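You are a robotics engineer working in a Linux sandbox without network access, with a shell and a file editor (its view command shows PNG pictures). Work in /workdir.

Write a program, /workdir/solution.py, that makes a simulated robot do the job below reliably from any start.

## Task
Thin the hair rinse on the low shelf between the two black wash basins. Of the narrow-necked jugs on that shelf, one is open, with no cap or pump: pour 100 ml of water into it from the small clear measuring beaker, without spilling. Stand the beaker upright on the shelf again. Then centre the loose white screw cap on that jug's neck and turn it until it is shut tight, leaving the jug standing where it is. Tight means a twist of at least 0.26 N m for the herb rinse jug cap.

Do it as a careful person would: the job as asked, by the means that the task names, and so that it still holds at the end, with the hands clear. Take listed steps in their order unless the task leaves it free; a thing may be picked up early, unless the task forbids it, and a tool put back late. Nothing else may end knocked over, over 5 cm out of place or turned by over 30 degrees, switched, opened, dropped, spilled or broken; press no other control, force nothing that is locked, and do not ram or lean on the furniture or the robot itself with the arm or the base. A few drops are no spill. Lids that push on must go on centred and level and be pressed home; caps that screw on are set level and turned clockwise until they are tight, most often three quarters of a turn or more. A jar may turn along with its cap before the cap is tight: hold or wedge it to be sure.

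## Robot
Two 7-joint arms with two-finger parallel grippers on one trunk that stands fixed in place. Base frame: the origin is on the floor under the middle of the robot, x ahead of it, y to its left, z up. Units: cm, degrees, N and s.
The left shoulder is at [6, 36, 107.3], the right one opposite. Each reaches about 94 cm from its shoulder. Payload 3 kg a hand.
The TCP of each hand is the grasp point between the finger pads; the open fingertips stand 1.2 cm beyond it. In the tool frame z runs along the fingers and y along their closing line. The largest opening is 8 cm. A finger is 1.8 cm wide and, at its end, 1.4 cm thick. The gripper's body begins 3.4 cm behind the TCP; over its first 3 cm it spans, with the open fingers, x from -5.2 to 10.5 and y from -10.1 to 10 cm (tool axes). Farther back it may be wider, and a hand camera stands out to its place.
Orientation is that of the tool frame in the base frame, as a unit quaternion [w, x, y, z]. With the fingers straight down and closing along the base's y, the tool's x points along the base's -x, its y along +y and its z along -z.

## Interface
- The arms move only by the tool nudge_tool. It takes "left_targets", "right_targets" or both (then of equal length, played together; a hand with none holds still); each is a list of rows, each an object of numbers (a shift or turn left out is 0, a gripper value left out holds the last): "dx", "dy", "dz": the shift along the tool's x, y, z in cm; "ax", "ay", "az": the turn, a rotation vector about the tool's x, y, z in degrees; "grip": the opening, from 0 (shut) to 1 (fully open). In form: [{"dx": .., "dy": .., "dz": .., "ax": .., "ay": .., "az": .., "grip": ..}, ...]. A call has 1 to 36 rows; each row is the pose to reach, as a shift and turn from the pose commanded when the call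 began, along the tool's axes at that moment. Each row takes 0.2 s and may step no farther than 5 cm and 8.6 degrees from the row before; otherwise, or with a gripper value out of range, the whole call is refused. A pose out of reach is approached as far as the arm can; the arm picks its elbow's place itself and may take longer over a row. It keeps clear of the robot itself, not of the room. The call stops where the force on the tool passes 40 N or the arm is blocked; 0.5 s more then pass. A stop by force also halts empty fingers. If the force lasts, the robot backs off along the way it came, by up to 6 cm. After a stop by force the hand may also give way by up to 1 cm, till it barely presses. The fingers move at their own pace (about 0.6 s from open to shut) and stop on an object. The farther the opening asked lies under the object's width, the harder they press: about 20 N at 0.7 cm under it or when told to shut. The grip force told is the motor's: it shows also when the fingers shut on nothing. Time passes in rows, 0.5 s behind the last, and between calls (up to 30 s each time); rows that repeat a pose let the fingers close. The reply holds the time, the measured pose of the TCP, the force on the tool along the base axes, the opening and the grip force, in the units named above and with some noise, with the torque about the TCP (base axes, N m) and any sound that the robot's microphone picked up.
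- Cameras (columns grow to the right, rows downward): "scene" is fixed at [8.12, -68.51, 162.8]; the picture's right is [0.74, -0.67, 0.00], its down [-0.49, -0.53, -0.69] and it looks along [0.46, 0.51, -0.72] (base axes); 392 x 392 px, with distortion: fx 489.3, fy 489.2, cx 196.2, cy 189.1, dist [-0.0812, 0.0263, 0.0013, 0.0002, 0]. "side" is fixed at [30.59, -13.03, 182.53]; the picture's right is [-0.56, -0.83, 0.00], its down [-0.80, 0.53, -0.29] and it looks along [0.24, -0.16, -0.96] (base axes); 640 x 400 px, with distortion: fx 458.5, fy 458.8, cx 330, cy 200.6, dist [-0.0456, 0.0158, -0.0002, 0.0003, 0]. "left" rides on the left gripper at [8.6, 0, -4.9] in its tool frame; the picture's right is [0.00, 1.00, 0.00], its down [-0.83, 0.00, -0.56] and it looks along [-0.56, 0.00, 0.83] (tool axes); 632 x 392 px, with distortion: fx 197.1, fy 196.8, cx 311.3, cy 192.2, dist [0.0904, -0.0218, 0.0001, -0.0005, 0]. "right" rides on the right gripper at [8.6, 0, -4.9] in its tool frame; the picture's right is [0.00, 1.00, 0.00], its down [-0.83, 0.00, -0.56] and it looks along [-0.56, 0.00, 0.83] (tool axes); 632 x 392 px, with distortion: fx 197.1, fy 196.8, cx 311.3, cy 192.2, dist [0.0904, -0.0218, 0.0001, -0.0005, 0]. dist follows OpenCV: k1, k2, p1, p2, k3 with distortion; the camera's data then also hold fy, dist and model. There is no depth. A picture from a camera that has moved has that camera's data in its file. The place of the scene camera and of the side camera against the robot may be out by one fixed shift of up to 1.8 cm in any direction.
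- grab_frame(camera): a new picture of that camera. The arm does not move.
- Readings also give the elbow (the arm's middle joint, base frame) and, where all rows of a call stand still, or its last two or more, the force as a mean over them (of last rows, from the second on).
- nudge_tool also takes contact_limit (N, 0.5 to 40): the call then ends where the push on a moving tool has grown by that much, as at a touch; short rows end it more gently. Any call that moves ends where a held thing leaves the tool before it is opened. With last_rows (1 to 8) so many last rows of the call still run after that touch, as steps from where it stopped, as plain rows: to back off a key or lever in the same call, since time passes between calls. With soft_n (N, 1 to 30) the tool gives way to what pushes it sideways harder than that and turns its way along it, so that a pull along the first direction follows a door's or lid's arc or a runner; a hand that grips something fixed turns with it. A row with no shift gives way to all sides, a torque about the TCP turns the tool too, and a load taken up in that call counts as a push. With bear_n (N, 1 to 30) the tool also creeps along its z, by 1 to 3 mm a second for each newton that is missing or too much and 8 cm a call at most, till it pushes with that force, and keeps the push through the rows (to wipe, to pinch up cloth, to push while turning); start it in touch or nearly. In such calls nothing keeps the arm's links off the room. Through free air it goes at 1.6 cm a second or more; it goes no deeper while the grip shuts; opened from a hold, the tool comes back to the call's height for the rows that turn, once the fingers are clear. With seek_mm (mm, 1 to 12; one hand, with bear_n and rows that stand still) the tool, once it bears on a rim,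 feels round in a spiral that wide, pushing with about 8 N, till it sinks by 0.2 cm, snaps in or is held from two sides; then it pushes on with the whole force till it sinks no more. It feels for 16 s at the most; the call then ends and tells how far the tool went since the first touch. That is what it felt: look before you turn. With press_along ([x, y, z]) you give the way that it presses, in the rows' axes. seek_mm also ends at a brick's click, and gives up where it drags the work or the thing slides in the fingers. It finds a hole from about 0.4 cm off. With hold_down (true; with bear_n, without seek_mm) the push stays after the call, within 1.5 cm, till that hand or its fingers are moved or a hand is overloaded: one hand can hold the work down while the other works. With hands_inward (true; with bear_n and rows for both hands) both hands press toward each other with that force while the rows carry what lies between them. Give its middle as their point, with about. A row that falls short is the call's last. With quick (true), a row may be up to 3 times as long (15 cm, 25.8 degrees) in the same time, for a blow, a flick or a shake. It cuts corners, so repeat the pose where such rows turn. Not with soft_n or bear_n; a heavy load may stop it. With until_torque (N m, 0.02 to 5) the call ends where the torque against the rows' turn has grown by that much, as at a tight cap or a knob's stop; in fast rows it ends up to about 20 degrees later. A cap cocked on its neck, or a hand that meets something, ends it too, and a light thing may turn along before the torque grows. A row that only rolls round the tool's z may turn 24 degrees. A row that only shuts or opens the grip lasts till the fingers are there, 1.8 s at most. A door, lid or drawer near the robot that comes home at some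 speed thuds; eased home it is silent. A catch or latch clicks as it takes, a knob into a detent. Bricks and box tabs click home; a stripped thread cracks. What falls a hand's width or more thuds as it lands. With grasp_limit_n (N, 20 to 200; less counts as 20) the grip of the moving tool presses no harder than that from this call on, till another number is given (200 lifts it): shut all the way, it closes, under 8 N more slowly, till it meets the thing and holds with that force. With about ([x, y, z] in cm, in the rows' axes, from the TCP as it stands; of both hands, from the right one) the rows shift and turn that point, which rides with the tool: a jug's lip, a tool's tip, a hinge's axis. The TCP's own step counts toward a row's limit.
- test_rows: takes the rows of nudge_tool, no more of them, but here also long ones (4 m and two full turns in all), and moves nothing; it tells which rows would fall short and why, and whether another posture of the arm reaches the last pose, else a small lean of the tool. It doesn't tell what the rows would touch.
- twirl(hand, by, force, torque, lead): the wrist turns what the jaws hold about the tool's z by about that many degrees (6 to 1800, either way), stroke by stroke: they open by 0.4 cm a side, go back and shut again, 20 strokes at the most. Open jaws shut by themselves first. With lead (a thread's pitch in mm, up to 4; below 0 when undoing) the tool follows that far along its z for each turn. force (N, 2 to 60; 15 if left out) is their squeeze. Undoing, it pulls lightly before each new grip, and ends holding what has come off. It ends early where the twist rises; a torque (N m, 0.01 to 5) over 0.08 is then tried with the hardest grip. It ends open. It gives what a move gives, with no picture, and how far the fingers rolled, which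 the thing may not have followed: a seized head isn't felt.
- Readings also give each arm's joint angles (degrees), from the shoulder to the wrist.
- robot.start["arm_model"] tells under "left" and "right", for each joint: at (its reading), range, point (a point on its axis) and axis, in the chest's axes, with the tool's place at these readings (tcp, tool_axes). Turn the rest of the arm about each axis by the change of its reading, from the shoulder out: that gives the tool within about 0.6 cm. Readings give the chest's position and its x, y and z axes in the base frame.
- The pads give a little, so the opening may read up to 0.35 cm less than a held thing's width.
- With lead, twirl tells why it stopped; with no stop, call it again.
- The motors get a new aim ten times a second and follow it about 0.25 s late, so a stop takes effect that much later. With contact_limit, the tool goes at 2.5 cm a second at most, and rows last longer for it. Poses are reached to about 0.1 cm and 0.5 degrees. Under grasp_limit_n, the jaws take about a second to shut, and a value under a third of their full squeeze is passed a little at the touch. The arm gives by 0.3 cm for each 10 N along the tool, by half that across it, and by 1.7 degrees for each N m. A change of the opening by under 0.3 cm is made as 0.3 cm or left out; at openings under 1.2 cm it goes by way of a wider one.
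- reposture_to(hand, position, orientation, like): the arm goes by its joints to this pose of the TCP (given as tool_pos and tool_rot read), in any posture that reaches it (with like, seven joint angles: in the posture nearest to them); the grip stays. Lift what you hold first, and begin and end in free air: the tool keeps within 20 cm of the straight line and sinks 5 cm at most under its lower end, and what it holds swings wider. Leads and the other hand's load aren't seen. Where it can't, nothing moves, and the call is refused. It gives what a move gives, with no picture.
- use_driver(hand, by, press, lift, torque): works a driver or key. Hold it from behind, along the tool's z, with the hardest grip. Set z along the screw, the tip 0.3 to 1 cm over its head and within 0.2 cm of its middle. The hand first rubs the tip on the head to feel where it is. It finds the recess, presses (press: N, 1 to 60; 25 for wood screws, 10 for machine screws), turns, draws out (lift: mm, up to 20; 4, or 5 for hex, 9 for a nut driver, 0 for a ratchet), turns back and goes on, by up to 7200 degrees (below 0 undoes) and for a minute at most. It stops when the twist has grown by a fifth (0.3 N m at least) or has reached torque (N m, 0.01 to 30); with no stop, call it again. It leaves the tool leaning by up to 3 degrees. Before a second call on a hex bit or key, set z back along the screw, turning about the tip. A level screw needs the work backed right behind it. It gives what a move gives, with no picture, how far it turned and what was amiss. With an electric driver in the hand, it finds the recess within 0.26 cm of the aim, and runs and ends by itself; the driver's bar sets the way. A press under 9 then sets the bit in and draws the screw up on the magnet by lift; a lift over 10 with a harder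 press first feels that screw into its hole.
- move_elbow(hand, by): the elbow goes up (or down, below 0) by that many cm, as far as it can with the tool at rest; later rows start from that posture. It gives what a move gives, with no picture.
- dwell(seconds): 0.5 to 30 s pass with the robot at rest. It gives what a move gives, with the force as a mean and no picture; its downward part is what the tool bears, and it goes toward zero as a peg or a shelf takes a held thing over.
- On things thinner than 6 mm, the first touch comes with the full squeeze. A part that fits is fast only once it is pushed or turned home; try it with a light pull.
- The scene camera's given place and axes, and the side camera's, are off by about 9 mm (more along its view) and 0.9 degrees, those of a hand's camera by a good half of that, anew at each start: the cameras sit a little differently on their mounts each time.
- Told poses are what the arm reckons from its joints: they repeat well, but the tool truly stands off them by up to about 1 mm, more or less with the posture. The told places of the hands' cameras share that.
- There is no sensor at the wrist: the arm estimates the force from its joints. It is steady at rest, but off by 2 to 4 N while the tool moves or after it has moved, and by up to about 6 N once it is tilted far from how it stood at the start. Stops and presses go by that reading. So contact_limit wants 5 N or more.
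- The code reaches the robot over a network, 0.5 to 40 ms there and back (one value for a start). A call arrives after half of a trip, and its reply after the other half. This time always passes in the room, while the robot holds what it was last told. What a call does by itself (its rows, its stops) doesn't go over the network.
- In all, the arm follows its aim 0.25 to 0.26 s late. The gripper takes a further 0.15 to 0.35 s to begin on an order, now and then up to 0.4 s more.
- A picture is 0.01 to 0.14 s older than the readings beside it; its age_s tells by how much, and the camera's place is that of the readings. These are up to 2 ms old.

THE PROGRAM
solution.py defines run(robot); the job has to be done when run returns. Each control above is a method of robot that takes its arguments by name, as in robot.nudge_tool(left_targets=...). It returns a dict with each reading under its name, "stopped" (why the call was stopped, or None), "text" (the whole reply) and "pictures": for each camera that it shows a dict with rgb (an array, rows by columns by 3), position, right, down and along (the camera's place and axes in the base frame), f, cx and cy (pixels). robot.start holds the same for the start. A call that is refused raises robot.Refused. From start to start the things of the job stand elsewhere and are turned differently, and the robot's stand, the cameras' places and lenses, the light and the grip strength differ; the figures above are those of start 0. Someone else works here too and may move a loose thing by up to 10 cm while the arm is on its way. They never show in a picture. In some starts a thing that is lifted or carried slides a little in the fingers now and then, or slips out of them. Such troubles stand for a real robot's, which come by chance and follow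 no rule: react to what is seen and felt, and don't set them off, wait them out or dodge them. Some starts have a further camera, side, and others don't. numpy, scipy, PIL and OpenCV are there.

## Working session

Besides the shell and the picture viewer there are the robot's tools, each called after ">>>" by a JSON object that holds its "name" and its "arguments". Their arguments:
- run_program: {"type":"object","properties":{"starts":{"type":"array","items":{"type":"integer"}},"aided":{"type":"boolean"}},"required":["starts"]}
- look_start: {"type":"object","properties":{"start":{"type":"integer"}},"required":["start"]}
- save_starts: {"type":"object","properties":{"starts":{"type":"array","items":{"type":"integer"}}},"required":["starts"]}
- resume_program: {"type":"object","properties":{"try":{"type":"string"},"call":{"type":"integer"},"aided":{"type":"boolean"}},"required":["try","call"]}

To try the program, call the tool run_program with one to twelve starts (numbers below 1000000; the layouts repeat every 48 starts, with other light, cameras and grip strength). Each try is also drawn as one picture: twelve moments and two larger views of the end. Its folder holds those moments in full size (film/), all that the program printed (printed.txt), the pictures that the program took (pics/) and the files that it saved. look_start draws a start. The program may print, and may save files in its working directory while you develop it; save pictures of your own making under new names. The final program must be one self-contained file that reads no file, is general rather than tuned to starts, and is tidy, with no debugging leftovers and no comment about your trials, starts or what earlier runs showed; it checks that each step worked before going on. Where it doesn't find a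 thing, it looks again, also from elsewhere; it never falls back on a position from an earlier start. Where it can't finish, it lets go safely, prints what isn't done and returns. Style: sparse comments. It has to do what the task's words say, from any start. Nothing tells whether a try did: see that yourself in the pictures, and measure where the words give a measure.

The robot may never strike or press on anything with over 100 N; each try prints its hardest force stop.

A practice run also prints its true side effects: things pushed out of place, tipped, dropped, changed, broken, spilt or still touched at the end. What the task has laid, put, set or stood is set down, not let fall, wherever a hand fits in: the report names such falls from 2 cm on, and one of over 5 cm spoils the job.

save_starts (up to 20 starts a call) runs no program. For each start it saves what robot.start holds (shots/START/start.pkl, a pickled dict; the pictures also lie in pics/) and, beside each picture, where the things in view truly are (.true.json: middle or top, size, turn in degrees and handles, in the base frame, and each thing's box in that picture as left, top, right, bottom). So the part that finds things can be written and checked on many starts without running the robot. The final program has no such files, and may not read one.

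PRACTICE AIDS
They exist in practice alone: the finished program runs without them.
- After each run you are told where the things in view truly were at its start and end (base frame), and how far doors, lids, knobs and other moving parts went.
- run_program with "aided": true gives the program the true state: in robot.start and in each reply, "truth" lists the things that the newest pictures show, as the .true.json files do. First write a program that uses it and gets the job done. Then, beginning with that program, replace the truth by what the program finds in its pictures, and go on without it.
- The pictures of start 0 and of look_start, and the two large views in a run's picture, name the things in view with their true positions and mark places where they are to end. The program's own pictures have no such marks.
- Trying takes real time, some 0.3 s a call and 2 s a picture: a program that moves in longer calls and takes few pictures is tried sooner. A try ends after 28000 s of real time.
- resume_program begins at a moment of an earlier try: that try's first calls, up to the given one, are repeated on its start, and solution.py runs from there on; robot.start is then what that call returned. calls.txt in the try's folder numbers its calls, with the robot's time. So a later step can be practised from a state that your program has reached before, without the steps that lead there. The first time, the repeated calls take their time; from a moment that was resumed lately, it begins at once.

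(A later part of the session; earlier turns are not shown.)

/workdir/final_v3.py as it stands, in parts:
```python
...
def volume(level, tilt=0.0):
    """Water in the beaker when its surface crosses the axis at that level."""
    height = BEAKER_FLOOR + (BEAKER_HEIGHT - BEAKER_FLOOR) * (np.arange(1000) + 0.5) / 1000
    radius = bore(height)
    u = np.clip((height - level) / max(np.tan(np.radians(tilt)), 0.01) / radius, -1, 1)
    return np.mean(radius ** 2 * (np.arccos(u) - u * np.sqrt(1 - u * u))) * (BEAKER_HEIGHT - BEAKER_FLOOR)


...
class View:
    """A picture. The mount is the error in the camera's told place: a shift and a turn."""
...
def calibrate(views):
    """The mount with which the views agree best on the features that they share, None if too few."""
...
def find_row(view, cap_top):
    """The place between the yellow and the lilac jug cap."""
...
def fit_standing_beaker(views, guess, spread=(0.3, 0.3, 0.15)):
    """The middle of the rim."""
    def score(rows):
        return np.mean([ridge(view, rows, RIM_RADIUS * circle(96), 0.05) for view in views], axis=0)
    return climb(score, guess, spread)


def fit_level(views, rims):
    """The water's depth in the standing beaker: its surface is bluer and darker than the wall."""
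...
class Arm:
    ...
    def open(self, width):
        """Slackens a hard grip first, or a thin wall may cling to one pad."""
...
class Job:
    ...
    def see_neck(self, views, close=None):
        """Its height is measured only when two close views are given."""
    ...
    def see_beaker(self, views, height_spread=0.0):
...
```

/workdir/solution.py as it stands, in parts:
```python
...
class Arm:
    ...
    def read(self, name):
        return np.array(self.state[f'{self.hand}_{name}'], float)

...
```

View /workdir/v/a.png

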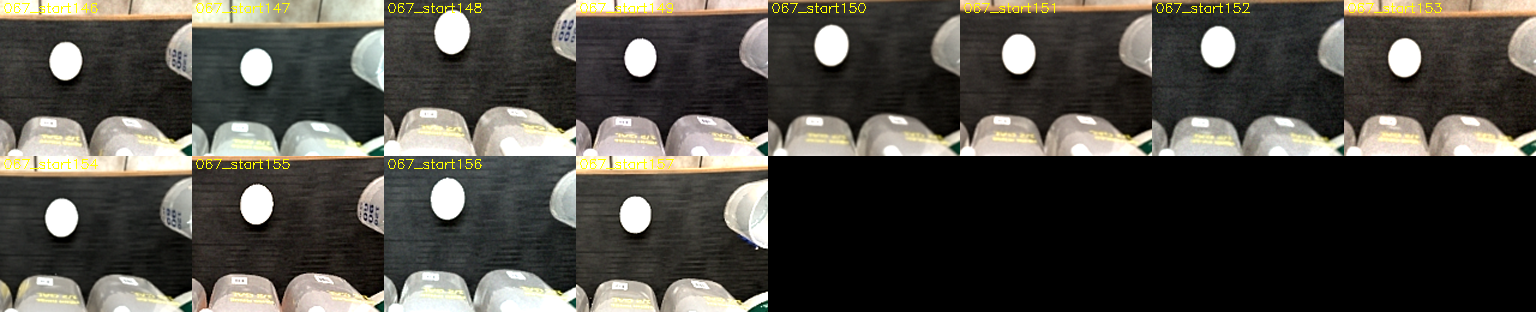

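View /workdir/v/s148.png

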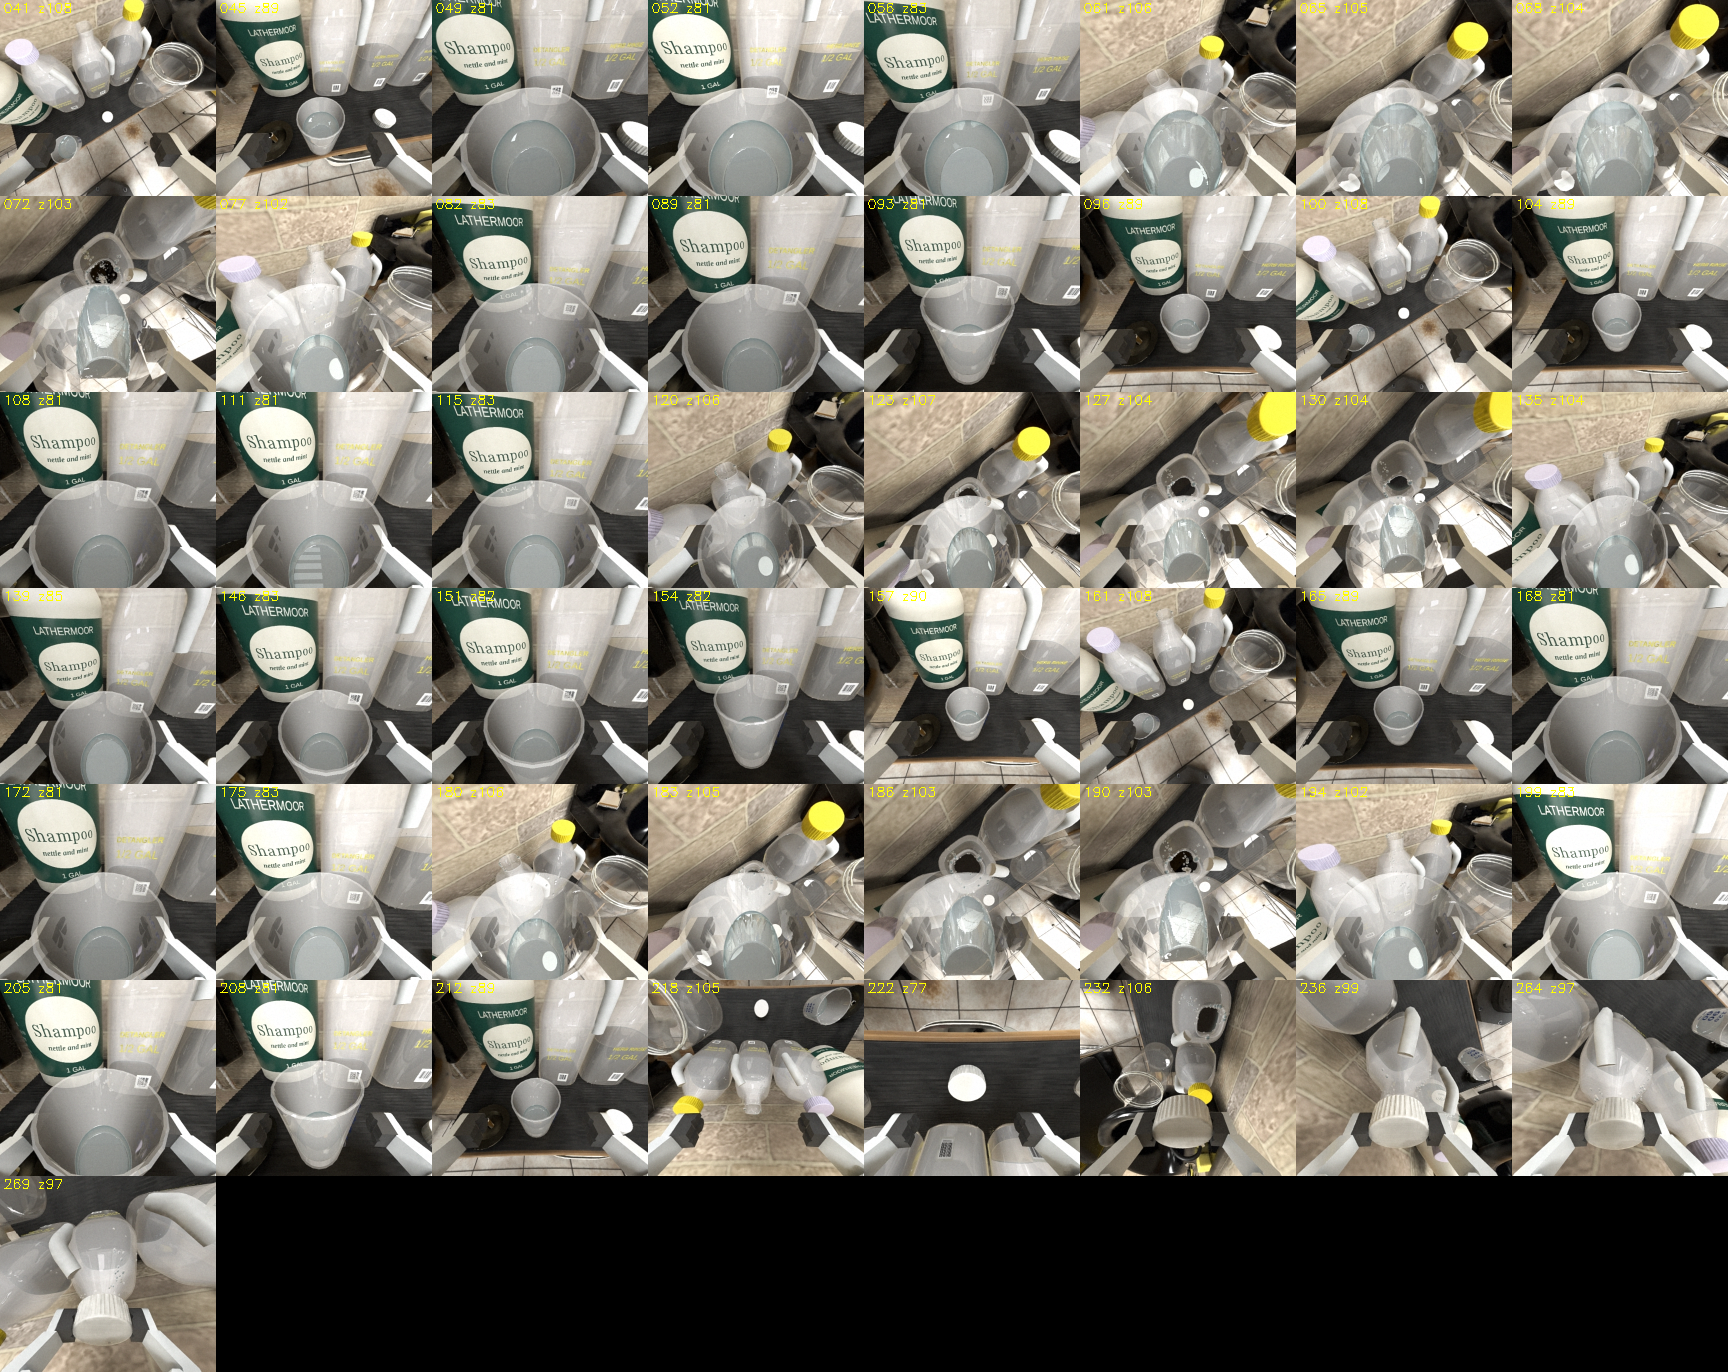

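View /workdir/v/s157.png

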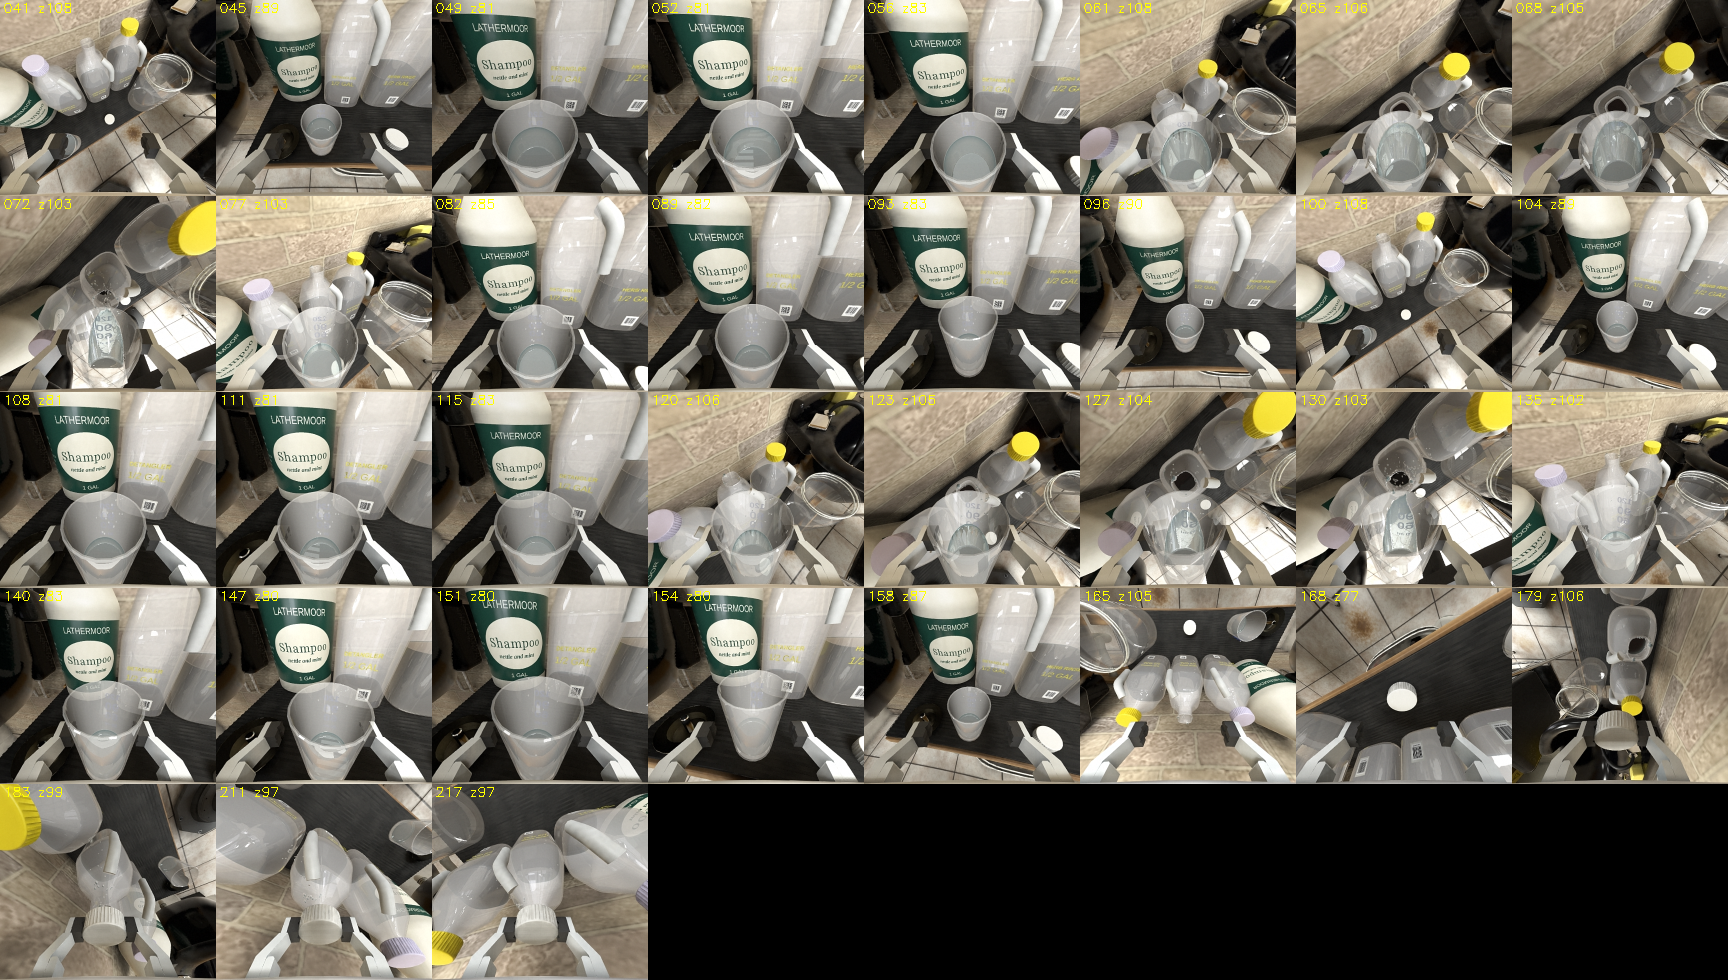

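```bash
cd /workdir; cat > t50.py <<'E'
import sys, glob, json, cv2, numpy as np
import final_v3 as S
np.set_printoptions(precision=2, suppress=True)
def load(f):
    p=json.load(open(f)); p={k:(np.array(v) if isinstance(v,list) else v) for k,v in p.items()}
    p['rgb']=cv2.imread(f[:-4]+'png')[:,:,::-1].copy(); return p
for d in sys.argv[1:]:
    fs=sorted(glob.glob(f'runs/{d}/pics/*_right.json'))
    fs=[f for f in fs if not f.split('/')[-1].startswith('000')]
    P=[load(f) for f in fs]
    views=[S.View(p) for p in P[:9]]
    mount=S.calibrate(views)
    row=S.find_row(views[0],92.2)[0]
    job=S.Job.__new__(S.Job); job.row=row; job.mount=mount
    job.see_neck(views,[views[2],views[6]]); job.row=job.neck.copy()
    print(d,'mount',mount,'neck',job.neck)
    job.see_beaker(views)
    for f,p in zip(fs[9:],P[9:]):
        if not 78<p['position'][2]<92: continue
        v=S.View(p,mount)
        if not job.see_beaker([v]): print('  ',f[-14:-11],'no'); continue
        rim,sc=S.fit_standing_beaker([v],job.beaker)
        lev,sure=S.fit_level([v],[rim])
        print('  ',f[-14:-11],'cam z %.0f'%p['position'][2],rim,'%.2f'%sc,'level %.2f sure %.2f vol %.1f'%(lev,sure,S.volume(lev)))
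E
python t50.py 067_start148 067_start157
```

```text
067_start148 mount [ 0.18  0.24  1.54 -0.76  0.38 -0.01] neck [ 72.49 -31.43  92.1 ]
   045 cam z 89 [ 55.68 -13.75  75.37] 0.94 level 6.45 sure 0.46 vol 152.4
   049 no
   052 no
   056 no
   082 no
   089 no
   093 no
   096 cam z 89 [ 58.06 -13.47  75.42] 0.95 level 2.99 sure 0.51 vol 62.1
   104 cam z 89 [ 58.08 -13.48  75.39] 0.94 level 3.01 sure 0.53 vol 62.6
   108 no
   111 no
   115 no
   139 no
   146 cam z 83 [ 58.6  -13.87  75.48] 0.94 level 2.87 sure 0.56 vol 59.3
   151 cam z 82 [ 58.67 -13.86  75.42] 0.91 level 2.93 sure 0.57 vol 60.7
   154 cam z 82 [ 58.64 -13.89  75.42] 0.83 level 2.87 sure 0.53 vol 59.3
   157 cam z 90 [ 58.62 -13.88  75.4 ] 0.93 level 3.05 sure 0.53 vol 63.6
   165 cam z 89 [ 58.62 -13.9   75.4 ] 0.94 level 2.99 sure 0.51 vol 62.1
   168 no
   172 no
   175 no
   199 no
   205 no
   208 no
   212 cam z 89 [ 57.99 -13.35  75.41] 0.94 level 2.39 sure 0.47 vol 48.0
067_start157 mount [ 0.16 -0.54 -1.04  0.6   0.02  0.18] neck [ 72.45 -30.65  92.24]
   045 cam z 89 [ 57.26 -12.36  75.35] 0.94 level 5.95 sure 0.46 vol 138.4
   049 cam z 81 [ 57.21 -12.38  75.49] 0.87 level 5.81 sure 0.61 vol 134.5
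   052 cam z 81 [ 57.22 -12.42  75.49] 0.84 level 5.81 sure 0.63 vol 134.5
   056 cam z 83 [ 57.33 -12.46  75.51] 0.96 level 5.89 sure 0.66 vol 136.7
   082 no
   089 cam z 82 [ 58.44 -12.52  75.44] 0.96 level 2.25 sure 0.51 vol 44.8
   093 cam z 83 [ 58.45 -12.54  75.43] 0.89 level 2.25 sure 0.45 vol 44.8
   096 cam z 90 [ 58.43 -12.53  75.34] 0.95 level 2.41 sure 0.52 vol 48.5
   104 cam z 89 [ 58.5  -12.52  75.35] 0.94 level 2.33 sure 0.50 vol 46.6
   108 cam z 81 [ 58.54 -12.52  75.36] 0.89 level 2.27 sure 0.57 vol 45.2
   111 cam z 81 [ 58.45 -12.57  75.42] 0.83 level 2.21 sure 0.50 vol 43.8
   115 no
   140 no
   147 cam z 80 [ 57.57 -13.49  75.42] 0.87 level 1.71 sure 0.47 vol 32.5
   151 cam z 80 [ 57.56 -13.55  75.42] 0.84 level 1.69 sure 0.57 vol 32.0
   154 cam z 80 [ 57.57 -13.56  75.41] 0.77 level 1.63 sure 0.45 vol 30.7
   158 cam z 87 [ 57.53 -13.54  75.36] 0.93 level 1.79 sure 0.43 vol 34.3
```

```bash
cd /workdir; python - <<'E'
import glob,re
for d in sorted(glob.glob('runs/065_*')+glob.glob('runs/067_*')):
    L=[l.split() for l in open(d+'/calls.txt') if l[0].isdigit()]
    s=''.join({'nudge_tool':'n','dwell':'','grab_frame':'G','test_rows':'T','reposture_to':'R'}[l[3]] for l in L)
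    print(d[5:], s[s.index('R'):], open(d+'/printed.txt').read().split('\n')[0])
E
md5sum solution.py runs/067_start157/solution.py runs/065_start134/solution.py; grep -cE "note\(|DEV|truth|pickle" solution.py
```

```text
065_start134 RnnGTnGnGnGnGnnGnGnGnGnnGTnGnnnnGnGnGnRnnGnGnnnnnnnGnnGnnnnnnnnnnnnnnnnnnnnnnnGnnnGnnn Poured 97 ml.
065_start135 RnnGTnGnGnGnGnnGnGnGnGnnGTnGnnnnGnGnGnRnnGnGnnnnnnnGnnGnnnnnnnnnnnnnnnnnnnnnnnGnnnGnnn Poured 99 ml.
065_start136 RnnGTnGnGnGnGnGnGnGnGnnGTnGnnnnGnGnGnRnnGnGnnnnnnnGnnGnnnnnnnnnnnnnnnnnnnnnnnGnnnGnnn Poured 103 ml.
065_start137 RnnGTnGnGnGnGnnGnGnGnGnnGTnGnnnnGnGnGnRnnGnGnnnnnnnGnnGnnnnnnnnnnnnnnnnnnnnnnnGnnnGnnnn Poured 101 ml.
065_start138 RnnGTnGnGnGnGnGnGnGnGnnGTnGnnnnGnGnGnRnnGnGnnnnnnnGnnGnnnnnnnnnnnnnnnnnnnnnnnGnnnGnnn Poured 100 ml.
065_start139 RnnGTnGnGnGnGnnGnGnGnGnnGTnGnnnnGnGnGnRnnGnGnnnnnnnGnnGnnnnnnnnnnnnnnnnnnnnnnnGnnnGnnn Poured 100 ml.
065_start140 RnnGTnGnGnGnGnGnGnGnGnnGTnGnnnnGnGnGnRnnGnGnnnnnnnGnnGnnnnnnnnnnnnnnnnnnnnnnnGnnnGnnn Poured 101 ml.
065_start141 RnnGTnGnGnGnGnnGnGnGnGnnGTnGnnnnGnGnGnRnnGnGnnnnnnnnGnnGnnnnnnnnnnnnnnnnnnnnnnnGnnnGnn Poured 103 ml.
065_start142 RnnGTnGnGnGnGnnGnGnGnGnnGTnGnnnnGnGnGnRnnGnGnnnnnnnGnnGnnnnnnnnnnnnnnnnnnnnnnnGnnnGnnn Poured 104 ml.
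065_start143 RnnGTnGnGnGnGnGnGnGnGnnGTnGnnnnGnGnGnRnnGnGnnnnnnnGnnGnnnnnnnnnnnnnnnnnnnnnnnGnnnGnnn Poured 103 ml.
065_start144 RnnGTnGnGnGnGnGnGnGnGnnGTnGnnnnGnnGnGnGnRnnGnGnnnnnnnGnnGnnnnnnnnnnnnnnnnnnnnnnnGnnnGnnnn Poured 103 ml.
065_start145 RnnGTTTTTTTTTnGnGnGnGnnGnGnGnGnnGTnGnnnnGnGnGnRnnGnGnnnnnnnGnnGnnnnnnnnnnnnnnnnnnnnnnnGnnnGnnn Poured 100 ml.
067_start146 RnnGTnGnGnGnGnGnGnGnGnnGTnGnnnnGnGnGnRnnGnGnnnnnnnnGnnGnnnnnnnnnnnnnnnnnnnnnnnGnnnGnnn Poured 102 ml.
067_start147 RnnGTnGnGnGnGnGnGnGnGnnGTnGnnnGnGnGnRnnGnGnnnnnnnnGnnGnnnnnnnnnnnnnnnnnnnnGnnnGnn Poured 101 ml.
067_start148 RnnGTnGnGnGnGnnGnGnGnGnnGTnGnnnnGnGnGnGTnGnGnGnGnnGnGnGnGnnGTnGnnnnGnnGnGnGnGTnGnGnGnGnnGnGnGnGnnGTnGnnnnGnGnGnRnnGnGnnnnnnnGnnGnnnnnnnnnnnnnnnnnnnnnnnGnnnGnnn Poured 104 ml.
067_start149 RnnGTnGnGnGnGnGnGnGnGnnGTnGnnnnGnGnGnRnnGnGnnnnnnnGnnGnnnnnnnnnnnnnnnnnnnnnnnGnnnGnnn Poured 101 ml.
067_start150 RnnGTnGnGnGnGnGnGnGnGnnGTnGnnnnGnGnGnRnnGnGnnnnnnnGnnGnnnnnnnnnnnnnnnnnnnnnnnGnnnGnnn Poured 102 ml.
067_start151 RnnGTnGnGnGnGnGnGnGnGnnGTnGnnnnGnGnGnRnnGnGnnnnnnnGnnGnnnnnnnnnnnnnnnnnnnnnnnGnnnGnnn Poured 102 ml.
067_start152 RnnGTnGnGnGnGnGnGnGnGnnGTnGnnnnGnGnGnRnnGnGnnnnnnnGnnGnnnnnnnnnnnnnnnnnnnnnnnGnnnGnnn Poured 102 ml.
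067_start153 RnnGTnGnGnGnGnnGnGnGnGnnGTnGnnnGnnGnGnGnRnnGnGnnnnnnnGnnGnnnnnnnnnnnnnnnnnnnnGnnnGnn Poured 102 ml.
067_start154 RnnGTnGnGnGnGnnGnGnGnGnnGTnGnnnnGnGnGnRnnGnGnnnnnnnGnnGnnnnnnnnnnnnnnnnnnnnnnnGnnnGnnn Poured 101 ml.
067_start155 RnnGTnGnGnGnGnGnGnGnGnnGTnGnnnnGnGnGnRnnGnGnnnnnnnGnnGnnnnnnnnnnnnnnnnnnnnnnnGnnnGnnnn Poured 99 ml.
067_start156 RnnGTnGnGnGnGnGnGnGnGnnGTnGnnnnGnGnGnRnnGnGnnnnnnnGnnGnnnnnnnnnnnnnnnnnnnnnnnGnnnGnnnn Poured 103 ml.
067_start157 RnnGTnGnGnGnGnnGnGnGnGnnGTnGnnnnGnGnGnGTnGnGnGnGnnGnGnGnGnnGTnGnnnnGnnGnGnGnRnnGnGnnnnnnnGnnGnnnnnnnnnnnnnnnnnnnnnnnGnnnGnnn Poured 104 ml.
c0b89dac195024bc736d101a71d2fc8d  solution.py
c0b89dac195024bc736d101a71d2fc8d  runs/067_start157/solution.py
c0b89dac195024bc736d101a71d2fc8d  runs/065_start134/solution.py
0
```

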